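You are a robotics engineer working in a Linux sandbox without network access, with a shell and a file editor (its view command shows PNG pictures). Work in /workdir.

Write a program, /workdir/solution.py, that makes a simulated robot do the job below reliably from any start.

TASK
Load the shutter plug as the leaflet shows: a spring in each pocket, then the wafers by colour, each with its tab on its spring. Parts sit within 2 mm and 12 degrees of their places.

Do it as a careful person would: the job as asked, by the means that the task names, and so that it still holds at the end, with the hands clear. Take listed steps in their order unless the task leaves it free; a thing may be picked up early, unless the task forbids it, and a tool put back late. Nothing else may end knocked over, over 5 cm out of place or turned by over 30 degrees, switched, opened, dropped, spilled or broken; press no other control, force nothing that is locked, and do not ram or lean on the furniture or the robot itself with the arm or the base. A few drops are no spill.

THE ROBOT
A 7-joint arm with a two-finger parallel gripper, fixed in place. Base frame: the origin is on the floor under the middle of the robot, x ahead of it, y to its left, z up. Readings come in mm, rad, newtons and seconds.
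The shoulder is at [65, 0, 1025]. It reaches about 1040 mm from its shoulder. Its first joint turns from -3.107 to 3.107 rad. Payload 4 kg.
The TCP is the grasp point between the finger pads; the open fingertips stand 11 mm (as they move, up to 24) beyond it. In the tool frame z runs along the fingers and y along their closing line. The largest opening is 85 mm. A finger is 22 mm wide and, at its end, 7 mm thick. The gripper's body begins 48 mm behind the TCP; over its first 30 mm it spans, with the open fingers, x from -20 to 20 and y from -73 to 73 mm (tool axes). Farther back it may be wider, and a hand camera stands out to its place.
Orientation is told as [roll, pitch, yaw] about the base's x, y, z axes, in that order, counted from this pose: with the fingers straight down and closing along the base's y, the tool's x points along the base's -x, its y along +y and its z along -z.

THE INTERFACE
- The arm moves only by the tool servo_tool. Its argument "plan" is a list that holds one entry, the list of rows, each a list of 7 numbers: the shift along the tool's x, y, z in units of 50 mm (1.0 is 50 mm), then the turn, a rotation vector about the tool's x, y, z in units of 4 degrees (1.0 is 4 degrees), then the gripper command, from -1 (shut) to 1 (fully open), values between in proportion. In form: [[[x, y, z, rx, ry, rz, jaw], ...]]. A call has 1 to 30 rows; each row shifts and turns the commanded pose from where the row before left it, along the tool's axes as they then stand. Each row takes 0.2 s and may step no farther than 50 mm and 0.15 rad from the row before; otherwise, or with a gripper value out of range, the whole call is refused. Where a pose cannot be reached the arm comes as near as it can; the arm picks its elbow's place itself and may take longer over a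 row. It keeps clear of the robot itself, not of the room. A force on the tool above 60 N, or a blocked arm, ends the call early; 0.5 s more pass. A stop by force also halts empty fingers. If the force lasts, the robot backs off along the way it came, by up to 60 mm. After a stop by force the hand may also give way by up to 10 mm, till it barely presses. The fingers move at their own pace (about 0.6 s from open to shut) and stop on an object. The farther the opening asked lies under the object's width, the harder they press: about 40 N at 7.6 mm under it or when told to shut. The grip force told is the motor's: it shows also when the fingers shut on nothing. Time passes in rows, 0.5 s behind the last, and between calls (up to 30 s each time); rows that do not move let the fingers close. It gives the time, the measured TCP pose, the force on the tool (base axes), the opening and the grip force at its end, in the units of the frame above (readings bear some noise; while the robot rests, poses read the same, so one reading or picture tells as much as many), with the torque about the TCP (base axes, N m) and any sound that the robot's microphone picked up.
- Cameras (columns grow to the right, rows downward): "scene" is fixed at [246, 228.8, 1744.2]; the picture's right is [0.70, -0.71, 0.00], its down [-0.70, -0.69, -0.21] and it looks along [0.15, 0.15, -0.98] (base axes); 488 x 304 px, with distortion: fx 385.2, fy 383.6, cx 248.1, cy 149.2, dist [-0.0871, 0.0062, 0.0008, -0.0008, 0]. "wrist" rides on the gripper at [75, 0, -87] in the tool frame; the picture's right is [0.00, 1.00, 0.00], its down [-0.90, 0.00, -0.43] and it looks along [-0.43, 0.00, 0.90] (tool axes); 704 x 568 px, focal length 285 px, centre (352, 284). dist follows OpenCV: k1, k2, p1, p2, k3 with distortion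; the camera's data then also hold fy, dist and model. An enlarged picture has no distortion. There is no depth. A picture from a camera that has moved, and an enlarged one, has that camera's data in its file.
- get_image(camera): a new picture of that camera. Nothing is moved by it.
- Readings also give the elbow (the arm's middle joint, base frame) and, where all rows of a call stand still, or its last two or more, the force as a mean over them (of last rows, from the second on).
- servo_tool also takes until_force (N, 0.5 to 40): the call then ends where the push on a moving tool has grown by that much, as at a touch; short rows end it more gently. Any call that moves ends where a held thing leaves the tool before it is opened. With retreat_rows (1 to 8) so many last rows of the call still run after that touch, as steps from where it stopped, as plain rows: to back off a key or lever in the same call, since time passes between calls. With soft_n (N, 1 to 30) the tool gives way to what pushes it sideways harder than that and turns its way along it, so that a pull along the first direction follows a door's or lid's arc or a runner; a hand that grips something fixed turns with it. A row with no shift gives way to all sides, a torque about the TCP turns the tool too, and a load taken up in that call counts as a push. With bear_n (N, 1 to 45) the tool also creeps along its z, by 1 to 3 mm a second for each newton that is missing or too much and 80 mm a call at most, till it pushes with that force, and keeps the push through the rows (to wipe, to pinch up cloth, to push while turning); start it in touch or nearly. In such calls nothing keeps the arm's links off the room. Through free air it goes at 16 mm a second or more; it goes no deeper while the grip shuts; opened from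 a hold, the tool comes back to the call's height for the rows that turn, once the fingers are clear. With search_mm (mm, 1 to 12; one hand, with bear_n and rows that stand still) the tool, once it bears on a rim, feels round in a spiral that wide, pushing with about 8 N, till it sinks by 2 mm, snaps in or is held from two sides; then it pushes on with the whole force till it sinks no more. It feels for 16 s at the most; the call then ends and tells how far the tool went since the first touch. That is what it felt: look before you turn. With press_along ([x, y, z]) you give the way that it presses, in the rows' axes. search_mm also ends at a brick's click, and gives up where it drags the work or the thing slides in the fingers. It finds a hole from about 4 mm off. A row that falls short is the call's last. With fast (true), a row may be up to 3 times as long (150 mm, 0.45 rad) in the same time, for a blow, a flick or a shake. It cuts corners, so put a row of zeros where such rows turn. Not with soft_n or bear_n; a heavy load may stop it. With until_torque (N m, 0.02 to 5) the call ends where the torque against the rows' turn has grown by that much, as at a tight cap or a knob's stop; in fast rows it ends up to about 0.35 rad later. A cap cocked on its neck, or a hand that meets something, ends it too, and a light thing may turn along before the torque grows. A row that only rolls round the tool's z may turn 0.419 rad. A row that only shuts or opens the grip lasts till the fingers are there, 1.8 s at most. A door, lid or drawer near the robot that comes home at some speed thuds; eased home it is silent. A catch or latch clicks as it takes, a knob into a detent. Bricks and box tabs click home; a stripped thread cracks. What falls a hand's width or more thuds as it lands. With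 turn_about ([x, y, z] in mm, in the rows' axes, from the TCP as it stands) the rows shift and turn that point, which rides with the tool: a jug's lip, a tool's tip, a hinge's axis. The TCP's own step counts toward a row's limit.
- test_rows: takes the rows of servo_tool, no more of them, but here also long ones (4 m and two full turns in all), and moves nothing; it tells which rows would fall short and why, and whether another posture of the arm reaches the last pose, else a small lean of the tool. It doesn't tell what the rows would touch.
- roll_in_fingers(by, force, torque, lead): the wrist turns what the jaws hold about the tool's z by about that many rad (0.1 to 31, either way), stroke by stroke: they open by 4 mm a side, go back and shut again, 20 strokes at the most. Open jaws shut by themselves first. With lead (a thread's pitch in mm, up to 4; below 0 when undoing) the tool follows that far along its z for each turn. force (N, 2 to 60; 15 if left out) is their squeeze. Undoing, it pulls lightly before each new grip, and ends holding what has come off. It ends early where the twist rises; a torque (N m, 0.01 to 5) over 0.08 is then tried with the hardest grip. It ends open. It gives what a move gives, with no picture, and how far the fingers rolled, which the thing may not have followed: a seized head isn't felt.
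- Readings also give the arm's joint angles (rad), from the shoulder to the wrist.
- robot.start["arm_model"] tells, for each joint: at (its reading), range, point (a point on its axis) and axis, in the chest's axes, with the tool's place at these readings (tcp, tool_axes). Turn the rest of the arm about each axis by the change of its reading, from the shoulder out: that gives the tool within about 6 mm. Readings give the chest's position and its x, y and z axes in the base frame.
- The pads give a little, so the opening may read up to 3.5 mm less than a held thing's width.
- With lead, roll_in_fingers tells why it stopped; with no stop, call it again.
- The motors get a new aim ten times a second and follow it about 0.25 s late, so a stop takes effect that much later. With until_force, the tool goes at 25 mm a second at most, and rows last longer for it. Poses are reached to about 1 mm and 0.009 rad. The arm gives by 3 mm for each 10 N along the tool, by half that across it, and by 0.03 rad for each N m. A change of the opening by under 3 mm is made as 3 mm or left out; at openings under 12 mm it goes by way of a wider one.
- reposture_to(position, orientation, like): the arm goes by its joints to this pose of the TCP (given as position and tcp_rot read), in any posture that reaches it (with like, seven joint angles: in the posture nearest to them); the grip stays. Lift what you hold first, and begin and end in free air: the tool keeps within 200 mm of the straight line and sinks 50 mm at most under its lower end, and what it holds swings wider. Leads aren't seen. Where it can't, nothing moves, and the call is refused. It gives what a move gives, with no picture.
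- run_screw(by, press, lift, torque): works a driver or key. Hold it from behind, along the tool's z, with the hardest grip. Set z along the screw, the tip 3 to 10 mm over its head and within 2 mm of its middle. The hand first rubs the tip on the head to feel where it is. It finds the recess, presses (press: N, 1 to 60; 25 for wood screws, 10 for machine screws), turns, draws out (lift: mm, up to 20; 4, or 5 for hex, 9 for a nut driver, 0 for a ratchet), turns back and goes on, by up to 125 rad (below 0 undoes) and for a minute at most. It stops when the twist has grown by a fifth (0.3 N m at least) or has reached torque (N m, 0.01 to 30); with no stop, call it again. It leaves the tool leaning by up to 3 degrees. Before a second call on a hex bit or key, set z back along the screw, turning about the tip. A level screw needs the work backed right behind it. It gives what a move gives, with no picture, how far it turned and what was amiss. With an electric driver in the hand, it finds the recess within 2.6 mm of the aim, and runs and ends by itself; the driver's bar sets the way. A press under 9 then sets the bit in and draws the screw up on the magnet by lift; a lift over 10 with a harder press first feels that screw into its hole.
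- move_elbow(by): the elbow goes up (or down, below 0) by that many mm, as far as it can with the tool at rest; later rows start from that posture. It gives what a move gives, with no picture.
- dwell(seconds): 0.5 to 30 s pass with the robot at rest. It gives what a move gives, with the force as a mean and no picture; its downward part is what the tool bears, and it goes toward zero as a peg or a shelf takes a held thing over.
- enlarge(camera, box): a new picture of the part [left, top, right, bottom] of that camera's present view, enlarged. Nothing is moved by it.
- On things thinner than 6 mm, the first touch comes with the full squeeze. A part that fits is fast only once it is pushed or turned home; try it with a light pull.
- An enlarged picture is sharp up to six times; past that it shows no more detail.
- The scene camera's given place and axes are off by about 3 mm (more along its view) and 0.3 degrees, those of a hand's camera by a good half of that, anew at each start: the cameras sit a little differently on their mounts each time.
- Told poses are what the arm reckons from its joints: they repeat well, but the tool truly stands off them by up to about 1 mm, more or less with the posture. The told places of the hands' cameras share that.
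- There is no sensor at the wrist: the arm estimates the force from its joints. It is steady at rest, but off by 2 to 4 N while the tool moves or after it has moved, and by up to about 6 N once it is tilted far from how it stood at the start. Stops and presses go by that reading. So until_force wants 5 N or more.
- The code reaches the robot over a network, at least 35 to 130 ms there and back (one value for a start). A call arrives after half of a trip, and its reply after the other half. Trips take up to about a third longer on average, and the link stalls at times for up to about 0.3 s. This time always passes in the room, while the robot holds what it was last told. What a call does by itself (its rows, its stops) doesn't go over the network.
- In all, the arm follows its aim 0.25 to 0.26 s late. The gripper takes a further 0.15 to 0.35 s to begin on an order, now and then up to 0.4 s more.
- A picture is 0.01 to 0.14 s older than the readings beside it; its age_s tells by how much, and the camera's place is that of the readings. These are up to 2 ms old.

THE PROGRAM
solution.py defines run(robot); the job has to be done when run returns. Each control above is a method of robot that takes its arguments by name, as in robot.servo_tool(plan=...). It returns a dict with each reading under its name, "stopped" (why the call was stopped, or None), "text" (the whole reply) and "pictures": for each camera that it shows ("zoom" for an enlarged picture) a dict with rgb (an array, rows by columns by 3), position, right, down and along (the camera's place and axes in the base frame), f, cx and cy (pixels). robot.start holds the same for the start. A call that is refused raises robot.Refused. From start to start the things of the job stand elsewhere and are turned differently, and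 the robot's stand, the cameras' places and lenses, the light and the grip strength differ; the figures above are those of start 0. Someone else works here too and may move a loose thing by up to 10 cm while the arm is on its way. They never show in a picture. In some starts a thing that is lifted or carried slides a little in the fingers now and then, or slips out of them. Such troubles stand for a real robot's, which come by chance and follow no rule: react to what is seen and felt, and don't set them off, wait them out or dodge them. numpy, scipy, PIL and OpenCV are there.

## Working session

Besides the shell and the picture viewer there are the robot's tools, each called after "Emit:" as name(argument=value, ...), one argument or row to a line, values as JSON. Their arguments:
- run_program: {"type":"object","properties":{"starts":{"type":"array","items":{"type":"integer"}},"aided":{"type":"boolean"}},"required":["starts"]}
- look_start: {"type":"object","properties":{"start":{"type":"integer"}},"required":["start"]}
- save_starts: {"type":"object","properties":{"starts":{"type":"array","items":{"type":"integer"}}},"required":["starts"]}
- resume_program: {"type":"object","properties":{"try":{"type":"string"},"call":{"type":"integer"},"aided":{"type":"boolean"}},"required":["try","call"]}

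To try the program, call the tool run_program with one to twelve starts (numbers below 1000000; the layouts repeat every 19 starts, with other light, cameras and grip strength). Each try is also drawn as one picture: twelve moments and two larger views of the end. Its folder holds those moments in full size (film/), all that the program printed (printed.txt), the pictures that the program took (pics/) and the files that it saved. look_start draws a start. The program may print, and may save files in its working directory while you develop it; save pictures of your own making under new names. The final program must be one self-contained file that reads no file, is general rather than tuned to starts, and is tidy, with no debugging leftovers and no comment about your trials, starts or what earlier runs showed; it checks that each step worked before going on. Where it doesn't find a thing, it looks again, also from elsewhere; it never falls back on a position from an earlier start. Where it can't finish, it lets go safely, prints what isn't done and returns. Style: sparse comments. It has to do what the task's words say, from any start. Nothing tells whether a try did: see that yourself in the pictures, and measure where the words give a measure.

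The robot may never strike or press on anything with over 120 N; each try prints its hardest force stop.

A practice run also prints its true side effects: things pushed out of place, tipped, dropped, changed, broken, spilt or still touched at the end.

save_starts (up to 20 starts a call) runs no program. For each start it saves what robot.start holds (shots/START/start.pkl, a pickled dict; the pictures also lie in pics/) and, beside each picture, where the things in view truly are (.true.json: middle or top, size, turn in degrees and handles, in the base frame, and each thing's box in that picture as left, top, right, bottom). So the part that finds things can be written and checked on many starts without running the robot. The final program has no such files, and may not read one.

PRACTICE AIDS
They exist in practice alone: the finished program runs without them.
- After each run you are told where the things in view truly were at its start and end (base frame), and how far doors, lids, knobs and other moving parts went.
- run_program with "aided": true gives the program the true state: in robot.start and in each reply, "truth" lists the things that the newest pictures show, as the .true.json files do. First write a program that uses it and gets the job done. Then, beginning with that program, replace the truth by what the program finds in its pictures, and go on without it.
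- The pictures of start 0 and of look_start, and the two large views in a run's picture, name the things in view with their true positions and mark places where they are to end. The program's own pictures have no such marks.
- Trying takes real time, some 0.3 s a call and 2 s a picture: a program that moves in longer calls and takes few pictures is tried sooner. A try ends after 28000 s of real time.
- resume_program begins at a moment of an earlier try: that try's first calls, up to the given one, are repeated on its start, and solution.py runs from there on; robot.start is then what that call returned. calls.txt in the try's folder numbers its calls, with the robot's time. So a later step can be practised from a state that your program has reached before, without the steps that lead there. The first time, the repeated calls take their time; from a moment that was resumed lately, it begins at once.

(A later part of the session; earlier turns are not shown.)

```bash
cd /workdir && cat src/b_see.py
```

```text
class Map:
    """A picture laid flat on the level plane through centre; its axes are turned by yaw."""

    def __init__(self, view, centre, yaw, half, res):
        self.centre, self.axes, self.res = np.array(centre, float), rz(yaw)[:, :2], res
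        self.mid = np.round(np.broadcast_to(half, 2) / res)
        cols, rows = np.meshgrid(np.arange(2 * self.mid[0] + 1), np.arange(2 * self.mid[1] + 1))
        self.points = self.place(np.stack([cols, rows], -1))
        shrink = res * view.f[0] / np.linalg.norm(self.centre - view.at)
        self.rgb = view.sample(self.points, blur(view.rgb, 0.4 * shrink) if shrink > 1.3 else None)
        self.grey = self.rgb.mean(2)
        self.seen = view.inside(self.points)

    def place(self, cell):
        return self.centre + (np.asarray(cell) - self.mid) * self.res @ self.axes.T

    def away(self, point):
        return np.linalg.norm((self.points - point)[..., :2], axis=-1)

    def disc(self, width):
        return cv2.getStructuringElement(cv2.MORPH_ELLIPSE, (int(width / self.res) | 1,) * 2)

    def wider_than(self, mask, width):
        return cv2.morphologyEx(mask.astype(np.uint8), cv2.MORPH_OPEN, self.disc(width)) > 0

    def broad(self, mask, width):
        """The parts of a mask that are wider than this, with their fringes."""
        return cv2.dilate(self.wider_than(mask, width).astype(np.uint8), self.disc(width / 2)) > 0


def warmth(rgb):
    return np.log((rgb[..., 0] + 4) / (rgb[..., 2] + 4))


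def peaks(score, least, apart, most=40):
    """Local maxima as (score, [column, row]), the best first."""
    score, found = score.copy(), []
    while len(found) < most:
        _, top, _, cell = cv2.minMaxLoc(score)
        if top < least:
            break
        found.append((top, np.array(cell, float)))
        cv2.circle(score, cell, int(apart), -1e9, -1)
    return found


def turned(shape, deg, half, res):
    """A square template of shape(x, y), turned by deg."""
    t = np.arange(-round(half / res), round(half / res) + 1) * res
    x, y = np.meshgrid(t, t)
    c, s = np.cos(np.radians(deg)), np.sin(np.radians(deg))
    return shape(c * x + s * y, c * y - s * x).astype(np.float32)


def best_turn(img, shape, angles, half, res, allowed=None):
    """(score, cell, angle) where the turned template answers most strongly."""
    best = (-np.inf, None, None)
    for deg in angles:
        score = cv2.filter2D(img, -1, turned(shape, deg, half, res), borderType=cv2.BORDER_REPLICATE)
        _, top, _, cell = cv2.minMaxLoc(score, None if allowed is None else allowed.astype(np.uint8))
        if top > best[0]:
            best = (top, np.array(cell, float), deg)
    return best


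def contrast(inner, outer):
    """A template that gives the mean over inner less the mean over the rest of outer."""
    rest = outer & ~inner
    return inner / inner.sum() - rest / rest.sum()


def blue_spots(view, bench):
    """Places that may be the plug's blue end, the nearest to the robot first."""
    flat = Map(view, np.append(view.at[:2], bench + 45), 0, 450, 1.5)
    blue = (warmth(flat.rgb) < -0.55) & (flat.rgb[..., 2] > 45) & flat.seen
    count, _, stats, cells = cv2.connectedComponentsWithStats(blue.astype(np.uint8))
    spots = [flat.place(cells[k]) for k in range(1, count) if 40 < stats[k, cv2.CC_STAT_AREA] * flat.res ** 2 < 600]
    return sorted(spots, key=np.linalg.norm)


def slot_pattern(x, y):
    holes = np.zeros(x.shape, bool)
    for slot in range(6):
        dx = x - (slot - 2.5) * PITCH
        holes |= (abs(dx) < 1.3) & (abs(y) < 6) | (np.hypot(dx, y - side_of(slot) * POCKET_Y) < 2.3)
    return contrast(holes, (abs(x) < 21) & (abs(y) < 10.5))


def plug_grey(view, plug, yaw):
    return np.median(Map(view, plug + 9 * UP, yaw, (20, 9), 0.3).rgb.reshape(-1, 3), axis=0)


def rough_plug(view, ring):
    """Centre and yaw of the slot pattern beside the blue end."""
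    flat = Map(view, ring, 0, 60, 0.4)
    _, cell, yaw = best_turn(-np.log(flat.grey + 12), slot_pattern, range(0, 180, 3), 24, flat.res,
                             abs(flat.away(ring) - 26) < 10)
    centre = flat.place(cell)
    if (centre - ring) @ rz(yaw)[:, 0] < 0:
        yaw -= 180
    return centre - 9 * UP, yaw


class Wood:
    """Tells the bench top from the things on it by its colour."""

    def __init__(self, rgb, neutral):
        self.neutral, warm = neutral, warmth(rgb)
        wood = warm > np.percentile(warm, 70) - 0.2
        self.warm, self.grey = np.median(warm[wood]), np.median(rgb.mean(-1)[wood])

    def level(self, flat):
        """The bench's brightness in this picture."""
        wood = (abs(warmth(flat.rgb) - self.warm) < 0.15) & (flat.grey > 0.5 * self.grey) & flat.seen
        return np.median(flat.grey[wood]) if wood.mean() > 0.03 else self.grey

    def other(self, flat):
        rgb = blur(flat.rgb, 0.8)
        return ((warmth(rgb) < self.warm - 0.27) | (rgb.mean(2) < 0.4 * self.level(flat))) & flat.seen

    def dark(self, flat):
        return self.other(flat) & (flat.grey < 0.85 * self.level(flat))

    def metal(self, flat):
        """From 0 to 1, how much each cell looks like copper, brass or lit steel."""
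        rgb, level = blur(flat.rgb, 0.7), self.level(flat)
        grey, warm = rgb.mean(2), warmth(rgb) - self.warm
        around = np.maximum(cv2.medianBlur(grey.astype(np.uint8), int(32 / flat.res) | 1), level)
        green = np.log((rgb[..., 1] + 4) / (rgb[..., 0] + 4) * self.neutral[0] / self.neutral[1])
        lit = np.maximum((grey / level - 0.8) / 0.2, np.where(flat.broad(warm < -0.2, 9), 0.35, 1))
        steel = np.minimum.reduce([(-warm - 0.1) / 0.2, lit, (0.1 - green) / 0.04])
        steel *= ~flat.broad((warm < -0.2) & (lit > 0.35), 9)
        bright = np.minimum((grey / around - 1.13) / 0.14, (0.2 - green) / 0.04)
        return np.maximum.reduce([(warm - 0.2) / 0.15, steel, bright]).clip(0, 1).astype(np.float32) * flat.seen

    def paper(self, flat):
        paper = (warmth(flat.rgb) < self.warm - 0.2) & (flat.grey > 1.15 * self.level(flat)) & flat.seen
        return flat.wider_than(paper, 13)


def wire(flat, wood):
    """How much each cell stands out as fine bright wire."""
    return cv2.morphologyEx(blur(flat.rgb[..., 2], 0.6), cv2.MORPH_TOPHAT, flat.disc(1.7)) / wood.grey


def glints(flat, wood):
    return blur(wire(flat, wood), 1.3 / flat.res) / 0.04


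def patches(flat, wood):
    metal = wood.metal(flat) > 0.7
    return blur(np.float32(metal & ~flat.broad(metal, 7.5)), 3.5 / flat.res) / 0.12


def spots_in(view, bench, wood, sign, apart):
    """Places on the bench, away from the leaflet, where the sign of a part reaches 1."""
    middle = view.lift(view.at + view.ray(np.array(view.grey.shape[::-1]) / 2), bench + 8)
    flat = Map(view, middle, 0, 0.68 * (view.at[2] - bench) * 704 / view.f[0], 0.33)
    score, paper = sign(flat, wood) * view.inside(flat.points, 8), wood.paper(flat)
    spots = [flat.place(cell) for _, cell in peaks(score, 1, apart / flat.res, 25)]
    return [spot for spot in spots if paper[(flat.away(spot) < 35) & flat.seen].mean() < 0.08]


def ring_at(view, near, reach):
    """Centre of the coil seen end-on at the height of near, and how clearly it shows."""
    flat = Map(view, near, 0, reach + 4, 0.08)
    img = np.log(blur(flat.rgb[..., 2], 0.8) + 12)
    shape = lambda x, y: contrast(abs(np.hypot(x, y) - 1.8) < 0.27, abs(np.hypot(x, y) - 1.8) < 0.85)
    _, cell, _ = best_turn(img, shape, [0], 2.8, flat.res, flat.away(near) < reach)
    a = np.radians(np.arange(0, 360, 10))
    band = lambda *radii: np.mean([map_coordinates(img, cell[::-1, None] + r / flat.res * np.array(
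        [np.sin(a), np.cos(a)]), order=1) for r in radii], axis=0)
    rise = band(1.65, 1.8, 1.95) - (band(0.9, 1.1) + band(2.4, 2.6)) / 2
    return flat.place(cell), np.percentile(rise, 25)


def coil_at(view, near, reach, wood):
    """Centre and yaw of a spring that lies on its side, and how clearly it shows."""
    flat = Map(view, near, 0, reach + 9, 0.15)
    shape = lambda x, y: contrast((abs(x) < 5.5) & (abs(y) < 2.1), (abs(x) < 7.5) & (abs(y) < 4.1))
    score, cell, yaw = best_turn(wire(flat, wood).clip(0, 0.2), shape, range(0, 180, 3), 8.6, flat.res,
                                 flat.away(near) < reach)
    return flat.place(cell), yaw, score


def spring_at(view, floor, reach, wood):
    """(middle of its top, None) of a standing spring, (middle, yaw) of a lying one, or None."""
    top, clear = ring_at(view, floor + SPRING_TOP * UP, reach)
    middle, yaw, score = coil_at(view, floor + 2 * UP, reach, wood)
    log('ring', top, round(clear, 2), 'coil', middle, yaw, round(score, 3))  #D
    if clear > 0.3:
        return top, None
    return (middle, yaw) if score > 0.06 else None


def height_of(view, point, other_view, other_point):
    """The height at which two lines of sight pass each other."""
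    rays = np.array([point - view.at, other_view.at - other_point]).T
    return (view.at + rays[:, 0] * np.linalg.lstsq(rays, other_view.at - view.at, rcond=None)[0][0])[2]


def pocket_shine(view, top):
    """How bright a ring in a pocket's mouth is beside the plug round it."""
    flat = Map(view, top, 0, 8, 0.1)
    img = np.log(flat.grey + 12)
    a = np.radians(np.arange(0, 360, 10))
    cells = np.mgrid[-8:9, -8:9].reshape(2, -1, 1) + flat.mid[0] + 1.8 / flat.res * np.array([[np.sin(a)], [np.cos(a)]])
    return np.percentile(map_coordinates(img, cells, order=1), 25, axis=1).max() - np.median(img)


def pocket_states(view, tops):
    """For each pocket: 'empty', 'filled', or 'perched' for a spring that has not sunk in."""
    rings = [ring_at(view, top, 3) for top in tops]
    offsets = np.array([ring - top for (ring, _), top in zip(rings, tops)])
    seen = np.array([clear > 0.17 for _, clear in rings])
    shift = np.median(offsets[seen], axis=0) if seen.sum() > 2 else np.zeros(3)
    log('pockets', np.array([pocket_shine(view, top + shift) for top in tops]), np.array([r[1] for r in rings]), np.linalg.norm(offsets - shift, axis=1))  #D
    return ['empty' if pocket_shine(view, top + shift) < -0.3 else 'filled' if np.linalg.norm(off - shift) < 1.3
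            else 'perched' for top, off in zip(tops, offsets)]


def room_map(flat, things):
    """Gives the distance of points from the nearest thing in a map; below 0 inside one."""
    room = flat.res * (distance_transform_edt(~things) - distance_transform_edt(things))
    if not things.any():
        room[:] = 99
    cell = lambda points: ((points - flat.centre) @ flat.axes / flat.res + flat.mid)[..., ::-1].T
    return lambda points: map_coordinates(room, cell(np.atleast_2d(points)), order=1, mode='nearest')


def leaflet_area(flat, wood):
    """The part of a map that the standing leaflet covers."""
    paper = wood.paper(flat).astype(np.uint8)
    area = np.zeros_like(paper)
    paper[flat.points[..., :2] @ unit(flat.centre[:2]) < np.linalg.norm(flat.centre[:2])] = 0
    if paper.any():
        cv2.fillConvexPoly(area, cv2.convexHull(cv2.findNonZero(paper)), 1)
    return area > 0


def front_edge(flat):
    """The y, in the map's axes, at which the bench ends toward the robot."""
    rows = np.percentile(flat.grey[:int(flat.mid[1])], 70, axis=1)
    return (gaussian_filter1d(rows, 1.5, order=1).argmax() - flat.mid[1]) * flat.res


RACK_HEIGHT, RACK_PITCH, WAFER_TOP = 19.0, 28.0, 34.0


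def rack_shape(x, y):
    ends = contrast((abs(abs(x) - 76) < 10) & (abs(y) < 18), (abs(abs(x) - 81) < 15) & (abs(y) < 28))
    return (ends + contrast((abs(x) < 86) & (abs(y) < 18), (abs(x) < 96) & (abs(y) < 28))) / 2


def find_rack(view, near, wood):
    """Centre of the top and yaw of the long dark wafer rack, or None."""
    flat = Map(view, near, 0, 330, 2.0)
    dark = cv2.morphologyEx(wood.dark(flat).astype(np.uint8), cv2.MORPH_CLOSE, flat.disc(18)).astype(np.float32)
    on_bench = blur((flat.seen & ~wood.other(flat)).astype(np.float32), 60 / flat.res) > 0.4
    _, cell, yaw = best_turn(dark, rack_shape, range(0, 180, 4), 101, flat.res, on_bench)
    score, cell, yaw = best_turn(dark, rack_shape, np.arange(yaw - 3, yaw + 3.1), 101, flat.res,
                                 flat.away(flat.place(cell)) < 15)
    log('rack score', score)  #D
    return (flat.place(cell), yaw) if score > 0.62 else None


def metal_of(rgb, neutral):
    """Names a wafer's colour, given a grey thing's colour in the same light."""
    r, g, b = np.log((np.asarray(rgb) + 3) / (np.asarray(neutral) + 3))
    if r - b < 0.35:
        return 'steel'
    return 'copper' if r - g > 0.45 * (r - b) else 'brass'


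def wafer_from_above(view, near, yaw):
    """The wafer that stands in the rack near a place: (top's middle, yaw, side of its tab, metal) or None."""
    flat = Map(view, near, yaw, 20, 0.2)
    neutral = np.median(flat.rgb[flat.away(near) < 10], axis=0)
    bright = np.log((flat.rgb + 8) / (neutral + 8)).max(2).clip(0, 0.4)
    shape = lambda x, y: contrast((abs(x) < 1) & (abs(y) < 7), (abs(x) < 2.2) & (abs(y) < 8.3))
    score, cell, turn = best_turn(bright, shape, range(-12, 13, 2), 9, flat.res,
                                  (blur(bright, 4 / flat.res) < 0.15) & (flat.away(near) < 10))
    if score < 0.15:
        return None
    rows = [(s, y, -s, 0) for s in (-1, 1) for y in np.arange(-6.5, 6.6, 0.5)]
    rows = np.array(rows + [(x, s * 7.0, 0, -s) for s in (-1, 1) for x in np.arange(-0.6, 0.61, 0.15)])
    points, steps = np.insert(rows[:, :2], 2, -1.5, axis=1), np.insert(rows[:, 2:], 2, 0, axis=1)
    x, share = fit_edges(view, lambda x: (points @ rz(x[3]).T + x[:3], steps @ rz(x[3]).T),
                         [*flat.place(cell), yaw + turn], 0, np.array([0, 0, 30, 0]), view.rgb.max(2))
    if share < 0.3:
        return None
    centre, yaw = x[:3], x[3]
    # The tab shifts the outline toward one edge of the rack.
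    probes = np.array([[(u, s * 17.6, RACK_HEIGHT - WAFER_TOP) for u in range(-8, 9)] for s in (1, -1)])
    probes = probes @ rz(yaw).T + centre
    beyond = abs(np.median(warmth(view.sample(probes)), axis=1) - warmth(neutral)) > 0.25
    tab = np.sign((np.where(beyond, 1, -1) * view.inside(probes).all(1)) @ [1, -1])
    top = Map(view, centre, yaw, (0.6, 6.6), 0.1).rgb.reshape(-1, 3)
    top = np.median(top[np.argsort(top.max(1))[:len(top) // 2]], axis=0)
    return centre - tab * 1.3 * rz(yaw)[:, 1], yaw, tab, metal_of(top, neutral)


def wafer_from_side(view, top, R, reach):
    """Fits a standing wafer seen edge-on, R's x pointing to the camera; gives its top's middle and the share."""
    rows = [(x, s, 0.3, 0, -s) for s in (-1, 1) for x in np.arange(-5, 5.1, 0.5)]
    rows = np.array(rows + [(s * 5.7, y, 1.2, -s, 0) for s in (-1, 1) for y in np.arange(-0.6, 0.61, 0.06)])
    points, steps = rows[:, :3] @ R.T, rows[:, 3:] @ R[:, :2].T
    found, share = fit_edges(view, lambda x: (points + view.lift(x, top[2]), steps), top, reach, 0.01, view.rgb.max(2))
    return view.lift(found, top[2]), share


def slot_states(view, plug, yaw, neutral):
    """For each slot: None if it is empty, else its wafer's metal and whether the tab lies on the spring."""
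    def patch(slot, y, z, half):
        centre = plug + rz(yaw) @ [(slot - 2.5) * PITCH, side_of(slot) * y, z]
        return Map(view, centre, yaw, half, 0.1).rgb.reshape(-1, 3) / neutral.max()

    states = []
    for slot in range(6):
        top = np.median(np.vstack([patch(slot, y, 12.4, (0.5, 0.8)) for y in (-4.4, 4.4)]), axis=0)
        tab = np.percentile(patch(slot, POCKET_Y, 7.5, 0.9).max(1), 65)
        log('slot', slot, top.max(), tab)  #D
        states.append((metal_of(top * neutral.max(), neutral), tab > 0.8) if top.max() > 0.6 else None)
    return states


def wafer_surface():
    """(points, normals scaled by area) of a wafer: x toward the tab, y toward the top, z across its faces."""
    rim = np.array([(2.6, -11), (5.7, -9.8), (5.7, 4.6), (8.5, 4.6), (8.5, 5.4), (5.7, 7.2), (5.7, 9.8), (2.6, 11),
                    (-2.6, 11), (-5.7, 9.8), (-5.7, -9.8), (-2.6, -11)], np.float32)
    window = np.array([(2.55, -5.2), (-2.55, -5.2), (-2.55, 8), (2.55, 8)], np.float32)
    rows = [(x, y, z, 0, 0, 2.4 * z) for x in (-4.9, -3.35, -1.3, 1.3, 3.35, 4.9) for y in np.linspace(-10, 10, 14)
            for z in (-1, 1) if abs(x) > 2 or not -5.2 < y < 8]
    rows += [(x, y, z, 0, 0, 3 * z) for x, y in ((6.4, 5.2), (6.4, 6.2), (7.6, 5.2)) for z in (-1, 1)]
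    for loop in (rim, window):
        for a, b in zip(loop, np.roll(loop, -1, axis=0)):
            count = int(np.ceil(np.linalg.norm(b - a) / 2))
            area = 2 * (b - a)[::-1] * [1, -1] / count
            rows += [(*(a + (b - a) * (k + 0.5) / count), 0, *area, 0) for k in range(count)]
    rows = np.array(rows, np.float32)
    return rows[:, :3], rows[:, 3:]


WAFER, WAFER_NORMALS = wafer_surface()


class Outlines:
    """The outlines of small metal things in several views of a place."""

    def __init__(self, views, near, bench, wood):
        self.views, self.near, self.bench = views, near, bench
        self.flats = [Map(view, near, 0, 60, 0.25) for view in views]
        self.masks = [wood.metal(flat) for flat in self.flats]
        self.solid = self.hull(36)
        self.raised = self.flats[0].wider_than(wood.other(self.flats[0]), 12)[self.flats[0].away(near) < 25].any()

    def hull(self, half):
        """The points of space that show as metal in all views."""
        grid = np.moveaxis(np.mgrid[-half:half + 1, -half:half + 1, 1:45], 0, -1).reshape(-1, 44, 3)
        grid = grid + [*self.near[:2], self.bench]
        return grid[self.read(grid, self.masks).min(0) > 0.6]

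    def read(self, points, images):
        """What each view's image shows at these points."""
        values = []
        for view, flat, img in zip(self.views, self.flats, images):
            at = (view.at - self.near).astype(np.float32)
            rays = (points - view.at).astype(np.float32)
            u, v = ((at[k] - rays[..., k] * at[2] / rays[..., 2]) / flat.res + int(flat.mid[k]) for k in (0, 1))
            values.append(cv2.remap(img, u, v, cv2.INTER_LINEAR))
        return np.array(values)

    def show(self, middles, turns, images):
        """For wafers in these poses, by view and surface point: its area, how far it faces up, what is seen there."""
        areas = [((unit(view.at - middles)[:, None] @ turns)[:, 0] @ WAFER_NORMALS.T).clip(0) for view in self.views]
        lit = (1.5 * turns[:, 2] @ unit(WAFER_NORMALS).T).clip(0, 1)
        return np.array(areas), lit, self.read(WAFER @ turns.transpose(0, 2, 1) + middles[:, None], images)

    def fit(self, seeds, count=1500):
        """(middle, axes, share of its lit outline that is metal) of the wafer that fits best through the seeds."""
        rng, turns = np.random.default_rng(0), Rot.random(count, random_state=0)
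        middles = rng.choice(seeds, count) - turns.apply(rng.choice(WAFER, count))
        flips = Rot.from_rotvec(np.vstack([np.zeros((9, 3)), np.pi * np.eye(3)]))
        for step in np.geomspace(2.5, 0.06, 16):
            masks, scores = [blur(mask, 0.7 + 1.5 * step) for mask in self.masks], np.full(count, -np.inf)
            for _ in range(int(np.clip(6000 / count, 5, 25))):
                size = step * rng.uniform(0, 1.5, (count, 1))
                moved = middles + size * rng.normal(size=(count, 3))
                spun = Rot.from_rotvec(0.15 * size * rng.normal(size=(count, 3))) * turns * flips[rng.integers(12, size=count)]
                rest = self.bench - (spun.as_matrix()[:, 2] @ WAFER.T).min(1)
                moved[:, 2] = moved[:, 2].clip(rest - 0.5, rest + (45 if self.raised else 1.2))
                areas, lit, metal = self.show(moved, spun.as_matrix(), masks)
                score = (areas * (0.6 + 0.4 * lit) * (metal - 0.15 - 0.35 * lit)).sum((0, 2))
                better = score > scores
                middles[better], turns[better], scores[better] = moved[better], spun[better], score[better]
            count = max(count * 2 // 3, 20)
            keep = np.argsort(-scores)[:count]
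            middles, turns = middles[keep], turns[keep]
        areas, lit, metal = self.show(middles[:1], turns[:1].as_matrix(), self.masks)
        return middles[0], turns[0].as_matrix(), (areas * lit * metal).sum() / (areas * lit).sum()

    def erase(self, middle, turn):
        for view, flat, mask in zip(self.views, self.flats, self.masks):
            cells = [(view.lift(point, self.near[2]) - self.near)[:2] / flat.res + flat.mid
                     for point in 1.15 * WAFER @ turn.T + middle]
            cv2.fillConvexPoly(mask, cv2.convexHull(np.int32(cells)), 0.3)

    def colour(self, middle, turn):
        areas, lit, rgb = self.show(middle[None], turn[None], [flat.rgb for flat in self.flats])
        rgb = rgb[areas * lit > 0.4]
        return np.median(rgb[(rgb.max(1) <= max(240, rgb.max(1).min()))], axis=0)
```

```bash
cd /workdir && cat src/c_arm.py; cat src/z_dev.py; cat build.sh
```

```text
SHOULDER, HAND, REACH = np.array([65.0, 0, 1025]), 309.5, 722.0
NEAREST, READY = 275.0, [380, 300, 1040]


def azimuth(point):
    return bearing(point - [60, 0, 0])


def bearing(direction):
    return np.degrees(np.arctan2(direction[1], direction[0]))


def stretch(p, R):
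    """How far the wrist is from the shoulder, with the tool at this pose."""
    return np.linalg.norm(p - HAND * R[:, 2] - SHOULDER)


def within_reach(p, R, reach=REACH):
    """The place p, drawn in toward the robot as far as the arm needs."""
    wrist = p - HAND * R[:, 2] - SHOULDER
    excess = np.hypot(*wrist[:2]) - np.sqrt(reach ** 2 - wrist[2] ** 2)
    return p - max(excess, 0) * unit(wrist * [1, 1, 0])


def jaw_for(gap):
    return gap / 42.5 - 1


class Missed(Exception):
    """A step did not work; it may be tried again."""


class Arm:
    """Moves the tool, keeps track of the commanded pose and takes pictures."""

    def __init__(self, robot):
        self.robot, self.mount, self.jaw = robot, CAM_AT, 1.0
        self.read(robot.start, sync=True)
        self.wide = robot.get_image(camera='wrist')['pictures']['wrist']

    def read(self, reply, sync=False):
        self.reply, self.gap = reply, reply['finger_gap']
        self.p = np.array(reply['position'], float)
        self.R = Rot.from_euler('xyz', reply['tcp_rot']).as_matrix() @ FLIP
        if sync or reply['stopped']:
            self.aim_p, self.aim_R = self.p.copy(), self.R.copy()

    def at(self, offset):
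        return self.p + self.R @ np.asarray(offset, float)

    def yaw(self):
        return np.degrees(np.arctan2(-self.aim_R[0, 1], self.aim_R[1, 1]))

    def row(self, shift=(0, 0, 0), turn=(0, 0, 0)):
        shift, turn = np.round(shift, 1), np.round(turn, 1)
        self.aim_p = self.aim_p + self.aim_R @ shift
        self.aim_R = self.aim_R @ Rot.from_rotvec(turn, degrees=True).as_matrix()
        return [float(v) for v in (*(shift / 50), *(turn / 4), self.jaw)]

    def send(self, rows, hold=2):
        rows = rows + [self.row()] * hold
        for k in range(0, len(rows), 30):
            self.read(self.robot.servo_tool(plan=[rows[k:k + 30]]))
            if self.reply['stopped']:
                raise Missed(self.reply['stopped'])

    def path(self, p, yaw=None, lean=0.0):
        p0, R0 = self.aim_p, self.aim_R
        turn, tilt = 0.0, np.zeros(3)
        if yaw is not None:
            # Turn the way round that keeps the last joint in its range.
            wrist = np.degrees(self.reply['joint angles'][6]) - 180 + azimuth(p0)
            now = wrist + wrap(self.yaw() - wrist)
            turn = azimuth(p) - 180 + wrap(yaw - azimuth(p) + 180) - now
            tilt = Rot.from_matrix(R0.T @ down(now, lean)).as_rotvec(degrees=True)
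        count = int(np.ceil(max(1, np.linalg.norm(p - p0) / 45, np.hypot(turn, np.linalg.norm(tilt)) / 8)))
        rows = []
        for f in np.arange(1, count + 1) / count:
            R = rz(turn * f) @ R0 @ Rot.from_rotvec(tilt * f, degrees=True).as_matrix()
            rows.append(self.row(self.aim_R.T @ (p0 + (p - p0) * f - self.aim_p),
                                 Rot.from_matrix(self.aim_R.T @ R).as_rotvec(degrees=True)))
        return rows

    def go(self, p, yaw=None, lean=0.0, over=None):
        """Moves through free air: straight, or up, across at no less than the height over, and down."""
        p, rows = np.asarray(p, float), []
        if over is not None:
            top = max(over, min(p[2], over + 170))
            if top - self.aim_p[2] > 2:
                rows += self.path(within_reach(np.append(self.aim_p[:2], top), self.aim_R)) + [self.row()]
            if top - p[2] > 2:
                rows += self.path(within_reach(np.append(p[:2], top), down(yaw, lean)), yaw, lean) + [self.row()]
                yaw = None
        for _ in range(3):
            self.send(rows + self.path(p, yaw, lean), 2)
            rows = []
            if self.astray():
                self.send([], 5)
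            if self.astray():
                log('astray', self.p, self.aim_p, self.reply['joint angles'], self.reply['contact_force'])  #D
                if np.linalg.norm(self.reply['contact_force']) > 10:
                    self.send(self.path(self.p))
                self.read(self.reply, sync=True)
                raise Missed('the arm did not get there')
            off = self.R.T @ (self.p - self.aim_p)
            twist = Rot.from_matrix(self.aim_R.T @ self.R).as_rotvec()
            self.aim_p = self.aim_p + self.R @ (off - off.clip(-0.5, 0.5))
            self.aim_R = self.aim_R @ Rot.from_rotvec(twist - twist.clip(-0.0045, 0.0045)).as_matrix()
            if np.linalg.norm(self.p - p) < 1.6:
                break

    def astray(self):
        return np.linalg.norm(self.p - self.aim_p) > 4 or Rot.from_matrix(self.aim_R.T @ self.R).magnitude() > 0.03

    def shift(self, x, y, z, step=3, hold=2):
        """A slow move by whole millimetres along the tool's axes; gives how far it fell short."""
        before, way = self.p, np.array([x, y, z], float)
        count = int(np.ceil(abs(way).max() / step))
        marks = np.round(way * np.arange(count + 1)[:, None] / count)
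        self.send([self.row(d) for d in np.diff(marks, axis=0)], hold)
        return way - self.R.T @ (self.p - before)

    def align(self, offset, goal):
        """Brings a point of the tool to the goal, level with it to a tenth of a millimetre.

        The motors take whole millimetres, so the rest is made by a short rise with the tool tilted.
        """
        before = self.p
        self.send([self.row((0.5, 0.5, 0.5))], 3)
        rows = [self.row(np.where(self.R.T @ (self.p - before) > 0.5, 0.2, -0.2))]
        for _ in range(3):
            miss = self.R.T @ (goal - self.at(offset))
            if not rows and abs(miss[:2]).max() < 0.25 and abs(miss[2]) < 0.75:
                break
            whole = np.round(miss)
            tilt = np.round(2 * np.degrees((miss - whole)[:2] / 10)) / 2
            turn = np.array([tilt[1], -tilt[0], 0])
            rows += [self.row((0, 0, -4)), self.row(turn=turn), self.row((0, 0, -10)), self.row(turn=-turn),
                     self.row(whole * [1, 1, 0]), self.row((0, 0, 10)), self.row((0, 0, 4 + whole[2]))]
            self.send(rows, 3)
            rows = []
        self.aim_p = self.p.copy()

    def lower(self, *steps):
        """Goes on along the fingers step by step; False as soon as something holds the tool up."""
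        short = 0.0
        for step in steps:
            short += self.shift(0, 0, step)[2]
            log('lower', step, round(short, 1), self.p, self.reply['contact_force'])  #D
            if short > 1.3:
                return False
        return True

    def touch(self, step, most, needed=True):
        """Goes on by equal steps, most mm at most, till something holds the tool up; it stays in light touch."""
        short, length = 0.0, np.linalg.norm(step)
        for _ in range(int(most / length)):
            short += self.shift(*step) @ step / length
            log('touch', round(short, 1), self.p, self.reply['contact_force'])  #D
            if short > 1.2:
                return self.send([self.row(-np.round(np.multiply(step, (short - 1.2) / length)))])
        if needed:
            raise Missed('nothing was touched')

    def rise(self, z):
        """Goes up toward this height, as far as the arm can."""
        self.send(self.path(within_reach(np.append(self.aim_p[:2], max(self.p[2], z)), self.aim_R, REACH + 10)), 4)
        self.read(self.reply, sync=self.astray())

    def unwind(self):
        """Brings the elbow back up if it has swung to the side."""
        if abs(self.reply['joint angles'][2]) > 0.7:
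            self.rise(READY[2])
            if self.p[2] < READY[2] - 150:
                raise Missed('the arm does not rise')
            try:
                self.read(self.robot.reposture_to(position=READY, orientation=[0, 0, -1.57],
                                                  like=[0.75, 0.3, 0, 1.5, 0, 1.35, 0.8]), sync=True)
            except self.robot.Refused:
                pass

    def grip(self, gap):
        self.jaw = jaw_for(gap)
        self.send([], 6)

    def look(self, point=None, width=118):
        """A picture from the hand camera; with a point, enlarged round it."""
        if point is None:
            pic = self.robot.get_image(camera='wrist')['pictures']['wrist']
        else:
            pic = self.zoom(self.R.T @ (point - self.p), width)
        return View(pic, self.at(self.mount), self.R @ CAM_AXES)

    def zoom(self, offset, width):
        size = np.array(self.wide['rgb'].shape[1::-1])
        box = np.round(width * size / size[0])
        corner = np.clip(np.round(View(self.wide, self.mount, CAM_AXES).px(offset) - box / 2), 0, size - box)
        reply = self.robot.enlarge(camera='wrist', box=[int(v) for v in (*corner, *(corner + box))])
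        return reply['pictures']['zoom']


import sys, pickle, traceback, time
_tag = ['v']; _n = [0]
def tag(t, n=1): _tag[:] = [t] * n + ['v']
def log(*a): print(*a)
_zoom, _look, _run = Arm.zoom, Arm.look, run
def _look2(self, *a, **k):
    v = _look(self, *a, **k); _n[0] += 1
    name = _tag.pop(0) if _tag[0] != 'v' else sys._getframe(1).f_code.co_name
    name = f'v{_n[0]:03d}_{name}'
    cv2.imwrite(name + '.png', v.rgb[..., ::-1].astype(np.uint8))
    pickle.dump(dict(f=v.f[0], cx=v.c[0] + .5, cy=v.c[1] + .5, at=v.at, axes=v.axes, p=self.p, R=self.R, mount=self.mount, gap=self.gap), open(name + '.pkl', 'wb'))
    print(f'      [{name} t={self.reply["t"]}]')
    return v
Arm.look = _look2
_read = Arm.read
def _read2(self, reply, sync=False):
    _read(self, reply, sync)
    if reply['stopped']: print('   STOP', reply['t'], reply['stopped'], reply['position'], reply['finger_gap'])
Arm.read = _read2
def run(robot):
    out = sys.stdout; sys.stdout = open('log.txt', 'w', buffering=1); np.set_printoptions(suppress=True, precision=2, linewidth=200, legacy='1.25')
    t0 = time.time()
    try: _run(robot)
    except Exception: traceback.print_exc(file=sys.stdout); out.write('CRASH\n')
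    print('real time', time.time() - t0); sys.stdout = out
#!/bin/bash
cd /workdir
if [ "$1" = final ]; then cat src/a_head.py src/b_see.py src/c_arm.py src/d_job.py | grep -v '#D$' > solution.py
else cat src/a_head.py src/b_see.py src/c_arm.py src/d_job.py $1 src/z_dev.py > solution.py; fi
python3 -m py_compile solution.py && wc -l solution.py
```

```bash
cd /workdir && sed -n 1,420p src/d_job.py
```

```text
CODE = ('copper', 'brass', 'steel', 'steel', 'copper', 'brass')
SPRING_ORDER = (0, 2, 4, 1, 3, 5)
BENCH, HIGH_LOOK, TILE_LOOK, CLOSE_LOOK = 740.0, 390.0, 250.0, 190.0
WAFER_SEAT, WAFER_GRIP, OVERHANG, PLATE = 13.0, 9, 7.5, np.array([55, 31.5])
AJAR, LEAN, CORNER = 14.0, 68.2, np.array([-11.0, 0, TIP])
TILES = ((-100, 20), (-260, 20), (-260, -100), (-100, -100), (-100, -170), (60, -170), (60, -90), (-260, -170),
         (60, 20), (-400, 20), (-400, -100), (-260, 130), (220, -90), (220, 20), (220, -170))


def lean_for(point):
    """How far the hand has to lean outward to reach a point on the bench."""
    for lean in (0, 10, 20):
        R = down(azimuth(point) + 180, lean)
        if stretch(point - R @ [-8, 0, TIP + 15], R) < REACH + 4:
            return lean
    return 30


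class Unfinished(Exception):
    """The job cannot go on."""


class Job:
    def __init__(self, robot):
        self.robot, self.arm = robot, Arm(robot)
        self.bench, self.wood, self.rack, self.metals = BENCH, None, None, {}
        self.empty, self.felt, self.open, self.seated = list(range(6)), set(), list(range(6)), set()
        self.held, self.missed, self.misses = np.array([0, 0, TIP + 4]), None, 0
        self.chance = np.random.default_rng(0)
        self.search_for(glints, 10, TILES)

    def place(self, x, y, z):
        return self.plug + rz(self.yaw) @ [x, y, z]

    def move(self, point, offset, yaw, lean=0.0):
        """Takes a point of the tool over everything on the bench to the given place."""
        leaning = lean or self.arm.R[2, 2] > -0.99
        self.arm.go(point - down(yaw, lean) @ offset, yaw, lean, self.bench + (130 if leaning else 100))

    def look_down(self, point, height, yaw, width=118, aside=(0, 0)):
        camera = np.append(point[:2], self.bench + height) + down(yaw)[:, :2] @ aside
        tool, out = camera - down(yaw) @ self.arm.mount, rz(self.yaw)[:, 1]
        tool += max(NEAREST - (tool - SHOULDER) @ out, 0) * out
        self.move(within_reach(tool, down(yaw)), np.zeros(3), yaw)
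        return self.arm.look(point if width else None, width)

    def overview(self, x=0, y=70):
        tag('over')  #D
        view = self.look_down(self.place(x, y, 0), HIGH_LOOK, self.yaw - 90, None)
        return view, Map(view, self.place(0, 0, -AXIS_HEIGHT), self.yaw, (420, 260), 1.5)

    def find_plug(self):
        arm, scene = self.arm, self.robot.get_image(camera='scene')['pictures']['scene']
        middle = scene['position'] + scene['along'] * (BENCH - scene['position'][2]) / scene['along'][2]
        middle[2] = BENCH + 300
        heading = azimuth(middle)
        arm.unwind()
        arm.jaw = -1.0
        for x, y in ((70, 0), (120, 60), (120, -60), (-100, 0), (0, 200), (0, -200)):
            arm.go(within_reach(middle + rz(heading) @ [x, y, 0], FLIP), heading - 180)
            if arm.jaw < 0:
                mount, share = find_mount(arm.zoom([11, 0, 10], 118))
                log('mount', mount, share)  #D
                if share < 0.9:
                    continue
                arm.mount = mount
                arm.grip(85)
            for ring in blue_spots(arm.look(), BENCH)[:4]:
                view = arm.look(ring)
                self.plug, self.yaw, share = fit_plug(view, *rough_plug(view, ring), 12)
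                log('plug', self.plug, self.yaw, share)  #D
                if share > 0.6:
                    self.neutral = plug_grey(view, self.plug, self.yaw)
                    return
        raise Unfinished('the plug was not found')

    def measure_plug(self, yaw, reach=45):
        """Fits the plug from close by, with the hand turned as it will work there."""
        fits = []
        self.move(self.place(0, 0, 40), [10, 0, TIP], yaw)
        for height in (36, 24):
            self.arm.go(self.place(0, 0, height) - self.arm.R @ [10, 0, TIP])
            tag('plug')  #D
            view = self.arm.look(self.place(0, 0, 10))
            fits.append(fit_plug(view, self.plug, self.yaw, reach, self.open))
            log('fit', fits[-1])  #D
        fits = [fit for fit in fits if fit[2] > 0.55]
        if not fits:
            raise Missed('the plug is not where it was')
        self.plug, self.yaw = np.mean([fit[0] for fit in fits], axis=0), np.mean([fit[1] for fit in fits])
        self.bench = self.plug[2] - AXIS_HEIGHT

    def follow_plug(self, view):
        plug, _, share = fit_plug(view, self.plug, self.yaw, 0, self.open, self.open, 20.0)
        log('follow', (plug - self.plug) @ rz(self.yaw), share)  #D
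        if share > 0.55:
            self.plug[:2] = plug[:2]

    def get_bearings(self):
        self.find_plug()
        self.measure_plug(self.yaw)
        _, flat = self.overview()
        self.wood = Wood(flat.rgb[flat.away(self.place(0, -60, 0)) < 130], self.neutral)
        self.leaflet_room = room_map(flat, leaflet_area(flat, self.wood))
        self.front = front_edge(flat)
        self.ledge = self.place(-PLATE[0], 0, 8 - AXIS_HEIGHT)
        log('front', self.front)  #D

    def on_bench(self, point):
        return (point - self.plug) @ rz(self.yaw)[:, 1] > self.front + 8 and self.leaflet_room(point)[0] > 0

    def search_for(self, sign, apart, tiles):
        """Begins the search for a new kind of part."""
        self.sign, self.apart, self.tiles, self.rounds = sign, apart, list(tiles), 0
        self.spots, self.awkward, self.dismissed = [], [], []

    def survey(self, point):
        """Notes the places round a point that may hold a part of the kind that is being loaded."""
        tag('tile')  #D
        view = self.look_down(point, TILE_LOOK, self.yaw - 90, 264)
        for spot in spots_in(view, self.bench, self.wood, self.sign, self.apart):
            log('spot', (spot - self.plug) @ rz(self.yaw))  #D
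            known = any(np.linalg.norm((spot - other)[:2]) < 10 for other in self.spots + self.awkward + self.dismissed)
            if not known and self.on_bench(spot) and not self.on_cradle(view.lift(spot, self.plug[2] + 8)):
                self.spots.append(spot)

    def survey_on(self, what):
        """Surveys the next part of the bench; when all were seen it begins anew, from other places."""
        if self.tiles:
            point = self.place(*self.tiles.pop(0), -AXIS_HEIGHT)
            if self.leaflet_room(point)[0] > -60:
                self.survey(point)
            return
        self.rounds += 1
        if self.rounds > 3:
            raise Unfinished(f'no {what} was found')
        self.tiles = [(x + 30 * self.rounds, y - 20 * self.rounds) for x, y in TILES]
        self.dismissed, self.rack = [], None

    def on_cradle(self, points):
        return (abs((points - self.place(6.5, 0, 0)) @ rz(self.yaw)[:, :2]) < [35.5, 18]).all(-1)

    def sight_spring(self, spot):
        """Finds a spring from above: (view, point, yaw, floor), or None."""
        self.arm.jaw = jaw_for(AJAR)
        floor = np.append(spot[:2], self.bench)
        tag('sight')  #D
        view = self.look_down(floor, CLOSE_LOOK, self.yaw - 90)
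        found = spring_at(view, floor, 11, self.wood)
        if found is None:
            return None
        point, yaw = found
        if self.wood.other(Map(view, point, 0, 12, 0.4)).mean() > 0.45:
            tag('sight2')  #D
            aside = self.look_down(point, CLOSE_LOOK, self.yaw - 90, aside=(0, 35))
            again = spring_at(aside, np.append(point[:2], self.bench), 11, self.wood)
            if again:
                rise = height_of(view, point, aside, again[0]) - point[2]
                log('rise', rise)  #D
                if 4 < rise < 45:
                    return view, view.lift(point, point[2] + rise), yaw, self.bench + rise
        return view, point, yaw, self.bench

    def best_grip(self, view, point, floor, grips):
        """Of the grips (yaw, the part's x in the tool, half the hand's width), the one with most room, and that room."""
        flat = Map(view, np.append(point[:2], floor), 0, 40, 0.25)
        things = self.on_cradle(flat.points)
        if floor == self.bench:
            things |= flat.wider_than(self.wood.other(flat), 6)
        for spot in self.spots + self.awkward:
            things |= (flat.away(spot) < 4) & (np.linalg.norm((spot - point)[:2]) > 7)
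        room = room_map(flat, things & (flat.away(point) > 3))
        rated = []
        for yaw, x, half in grips:
            hand = np.array([(u - x, v, 0) for u in range(-11, 12, 2) for v in np.linspace(-half, half, 15)])
            if self.leaflet_room(point + down(yaw) @ [100 - x, 0, 0])[0] > -25:
                rated.append((min(room(point + hand @ down(yaw).T).min(), 4), (yaw, x, half)))
        if not rated:
            raise Missed('the leaflet is in the way')
        return max(rated, key=lambda r: r[0] - 0.004 * abs(wrap(r[1][0] - self.yaw)) - 0.02 * abs(r[1][1])
                   + 0.4 * r[1][2])

    def free_place(self):
        """A clear place on the bench, and a yaw at which the hand can lean over there."""
        _, flat = self.overview(0, -20)
        things = flat.wider_than(self.wood.other(flat), 8) | (self.wood.metal(flat) > 0.8)
        for spot in self.spots + self.awkward:
            things |= flat.away(spot) < 4
        room = room_map(flat, things | ~flat.seen)
        hand = np.array([(u, v, 0) for u in range(-170, 21, 10) for v in (-20, 0, 20)])
        places = [(self.place(x, y, -AXIS_HEIGHT), self.yaw + turn) for x in range(-160, 161, 20)
                  for y in np.arange(min(self.front + 45, -70), -50, 10) for turn in (0, 180)]

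        def merit(place):
            point, R = place[0], down(place[1], LEAN)
            x, y, _ = (point - self.plug) @ rz(self.yaw)
            return (min(room(point + hand @ down(place[1]).T).min(), 30) + 0.2 * min(y - self.front, 75)
                    - 0.03 * np.hypot(x, y + 90) - 10 * max(stretch(point - R @ CORNER, R) - REACH + 5, 0))

        return max(places, key=merit)

    def check_hold(self, width, slack=0.8):
        if abs(self.arm.gap - width) > slack:
            raise Missed('the fingers do not hold the part')

    def take_standing(self, view, top, floor, lean=0.0):
        """Takes up a standing spring by its top; gives its foot's place in the tool."""
        arm, foot = self.arm, top - SPRING_TOP * UP
        yaws = azimuth(top) + np.arange(165, 196, 3) if lean else self.yaw + np.arange(0, 360, 3)
        room, (yaw, _, _) = self.best_grip(view, top, floor, [(yaw, 7.5, 15) for yaw in yaws])
        log('grip', room, yaw, lean)  #D
        back = 4 if room < 2.5 else 0
        offset = np.array([np.clip(8.5 - room, 7.5, 9.3) + back, 0, TIP + 6.5 - SPRING_TOP])
        up = -down(yaw, lean)[:, 2]
        self.move(top + 20 * up, offset, yaw, lean)
        arm.align(offset, top + 16 * up)
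        if not arm.lower(6, 10):
            raise Missed('something is in the way of the fingers')
        if back:
            arm.shift(back, 0, 0)
        held = self.held = arm.R.T @ (foot - arm.p) * [1, 0, 1]
        arm.grip(0)
        log('held', held, arm.gap)  #D
        self.check_hold(4.0)
        arm.shift(0, 0, -15, 5, 0)
        return held

    def set_down(self, place, held, yaw, lean=0.0, over=True):
        """Sets what is held on the bench, with the tool's point held at that place, and lets go."""
        arm, R = self.arm, down(yaw, lean)
        if over:
            self.move(place + 35 * UP, held, yaw, lean * (lean < 40))
        arm.go(place + 25 * UP - R @ held, yaw, lean)
        arm.go(place + 6 * UP - R @ held)
        tag('down'); arm.look(arm.at(held), 160)  #D
        arm.touch(np.round(-2.2 * R[2]), 30)
        log('set down', arm.at(held) - place)  #D
        arm.grip(arm.gap + 10)
        arm.shift(0, 0, -25, 5)

    def lay_out(self, view, middle, yaw, floor, size, place, heading):
        """Moves a lying part of size (length, width) to a place, with its length along the hand's heading."""
        arm = self.arm
        grips = [(yaw + 90 * k, x * (size[k % 2] / 2 + 9), size[1 - k % 2] / 2 + 17)
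                 for k in range(4) for x in (0, 0.4, -0.4, 0.75, -0.75)]
        room, (turn, x, half) = self.best_grip(view, middle, floor, grips)
        log('flat grip', room, turn - yaw, x, half)  #D
        width = 2 * half - 34
        held = self.held = np.array([x, 0, TIP])
        arm.jaw = jaw_for(max(width + 8, AJAR))
        under = np.append(middle[:2], floor)
        self.move(under + 18 * UP, held, turn)
        arm.align(held, under + 12 * UP)
        if not arm.lower(7):
            raise Missed('something is in the way of the fingers')
        arm.touch((0, 0, 2), 12)
        tag('flat'); arm.look(arm.at(held), 160)  #D
        arm.grip(max(width - 5, 0))
        log('flat held', arm.gap, arm.at(held) - under)  #D
        self.check_hold(width, 1.8)
        arm.shift(0, 0, -10, 3, 0)
        self.set_down(place, held, heading + turn - yaw)

    def take_by_corner(self, point, heading, width):
        """Grips a lying part with the hand leaning far over, the fingers' lower corners at a point of the bench."""
        arm = self.arm
        arm.jaw = jaw_for(max(width + 8, AJAR))
        self.move(point + 25 * UP, CORNER, heading, LEAN)
        arm.align(CORNER, point + 12 * UP)
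        arm.shift(-8, 0, 3)
        tag('corner'); arm.look(point, 118)  #D
        arm.touch((-2, 0, 1), 12)
        log('corner', (arm.at(CORNER) - point) @ down(heading))  #D
        tag('corner'); arm.look(point, 118)  #D
        arm.grip(max(width - 5, 0))
        tag('corner'); arm.look(point, 118)  #D
        log('corner held', arm.gap)  #D
        self.check_hold(width, 1.8)
        arm.shift(25, 0, -10, 4)

    def set_right(self, spot):
        """Stands a lying, raised or far spring on a clear part of the bench."""
        self.arm.unwind()
        place, heading = self.free_place()
        log('free', (place - self.plug) @ rz(self.yaw), heading)  #D
        found = self.sight_spring(spot)
        if found is None:
            return
        view, point, yaw, floor = found
        if yaw is None:
            lean = lean_for(point)
            self.set_down(place, self.take_standing(view, point, floor, lean), self.arm.yaw(), lean)
        else:
            self.lay_out(view, point, yaw, floor, (11, 4), place, heading)
        self.spots.insert(0, place)
        found = yaw is not None and self.sight_spring(place)
        if not found or found[2] is None:
            return
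        heading += (found[2] - heading + 90) % 180 - 90
        middle, R = np.append(found[1][:2], self.bench), down(heading, LEAN)
        self.take_by_corner(middle - 0.8 * down(heading)[:, 0], heading, 4)
        foot = CORNER + R.T @ (6.3 * down(heading)[:, 0] + 2 * UP)
        self.set_down(place, foot, heading, -13, False)

    def fetch_spring(self, wanted):
        """Takes up a spring; those that stand on the bench within easy reach come first."""
        while True:
            if self.spots:
                spot = self.spots.pop(0)
                found = self.sight_spring(spot)
                if found:
                    view, point, yaw, floor = found
                    if yaw is None and floor == self.bench and not lean_for(point):
                        return self.take_standing(view, point, floor)
                    if all(np.linalg.norm(point - other) > 4 for other in self.awkward):
                        self.awkward.append(point)
            elif self.awkward and (len(self.awkward) >= wanted or not self.tiles):
                self.set_right(self.awkward.pop(0))
            else:
                self.survey_on('further spring')

    def seat_spring(self, slot, held):
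        """Lowers the spring just outside its pocket, draws it in against the pocket's wall and lets it down."""
        arm, side = self.arm, side_of(slot)
        goal = lambda: self.place((slot - 2.5) * PITCH, side * (POCKET_Y + 1.4), 13.9)
        self.move(goal() + 14 * UP, held, self.yaw)
        self.check_hold(4.0)
        tag('held')  #D
        self.follow_plug(arm.look(self.place(0, 0, 10), 130))
        for along in (0, 0.6, -0.6, 1.2, -1.2):
            arm.align(held + [along, 0, 0], goal())
            log('slot', slot, along, (arm.at(held) - self.plug) @ rz(self.yaw))  #D
            if arm.lower(6):
                arm.shift(0, -2 * side, 0)
                log('drawn', (arm.at(held) - self.plug) @ rz(self.yaw))  #D
                if side * (arm.at(held) - self.plug) @ rz(self.yaw)[:, 1] > POCKET_Y - 0.1:
                    arm.shift(0, -side, 0)
                if arm.lower(3) or arm.at(held)[2] < self.plug[2] + 5.8:
                    log('release', (arm.at(held) - self.plug) @ rz(self.yaw), arm.reply['contact_force'])  #D
                    arm.grip(AJAR)
                    arm.shift(0, 0, -20, 5, 0)
                    return
            log('blocked at', (arm.at(held) - self.plug) @ rz(self.yaw))  #D
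            tag('sblock'); arm.look(self.place(0, 0, 10), 130)  #D
            arm.shift(0, 0, -round(goal()[2] - arm.at(held)[2] + 2))
            self.check_hold(4.0)
        raise Missed('the spring does not go into its pocket')

    def inspect(self, yaw):
        """Looks straight down on the plug, which may have slid in its cradle; gives the picture, its place and yaw."""
        self.arm.jaw = jaw_for(AJAR)
        for _ in range(2):
            view = self.look_down(self.place(0, 0, 9), CLOSE_LOOK, yaw, 140)
            plug, turn, share = max((fit_plug(view, self.place(slid, 0, 0), self.yaw, 12, self.open, stiff=20.0)
                                     for slid in range(-8, 9, 2)), key=lambda fit: fit[2])
            slid = (plug - self.plug) @ rz(self.yaw)[:, 0]
            log('slid', slid, share)  #D
            if share > 0.5:
                self.plug = self.place(slid * (abs(slid) > 0.7), 0, 0)
                return view, plug, turn
            self.find_plug()
            self.measure_plug(yaw)
        raise Missed('the plug is not seen clearly')

    def reseat_spring(self, slot):
        """Feels for a spring that stands out of its pocket and, if there is one, puts it in anew."""
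        arm, offset = self.arm, np.array([7.5, 0, TIP])
        mouth = self.place((slot - 2.5) * PITCH, side_of(slot) * POCKET_Y, PLUG_R + 0.7)
        arm.jaw = jaw_for(AJAR)
        self.move(mouth + 16 * UP, offset, self.yaw)
        arm.align(offset, mouth + 12 * UP)
        arm.lower(6, 3, 3)
        self.held = offset + [0, 0, 7]
        arm.grip(0)
        arm.shift(0, 0, -15, 5, 0)
        log('perched', slot, arm.gap)  #D
        if arm.gap > 2:
            self.seat_spring(slot, self.held)
        else:
            self.felt.add(slot)

    def next_spring(self):
        """Loads one more spring; False when all are in."""
        tag('check')  #D
        view, plug, yaw = self.inspect(self.yaw)
        states = pocket_states(view, [plug + rz(yaw) @ [(slot - 2.5) * PITCH, side_of(slot) * POCKET_Y, 7.5]
                                      for slot in range(6)])
        empty = self.empty = [slot for slot in SPRING_ORDER if states[slot] == 'empty']
        perched = [slot for slot in SPRING_ORDER if states[slot] == 'perched' and slot not in self.felt]
        if perched:
            self.reseat_spring(perched[0])
        elif empty:
            self.felt.discard(empty[0])
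            self.seat_spring(empty[0], self.fetch_spring(len(empty)))
        return bool(perched or empty)

    def repeat(self, step):
        """Repeats a step till it finds nothing left to do."""
        self.misses = 0
        while self.misses < 14 and self.arm.reply['t'] < 3600:
            try:
                if self.missed is not None:
                    self.recover()
                if not step():
                    return
            except (Missed, ValueError, self.robot.Refused) as miss:
                print('Trying again:', miss)
                if not isinstance(miss, Missed): traceback.print_exc(file=sys.stdout)  #D
                log('MISSED', miss, self.arm.p, self.arm.gap, self.arm.reply['joint angles'])  #D
                self.misses += 1
                if self.missed is None:
                    self.missed = self.arm.p
        raise Unfinished('too many attempts failed')

    def let_go(self):
        """Backs off and puts down what is still held."""
        arm = self.arm
        arm.read(arm.reply, sync=True)
```

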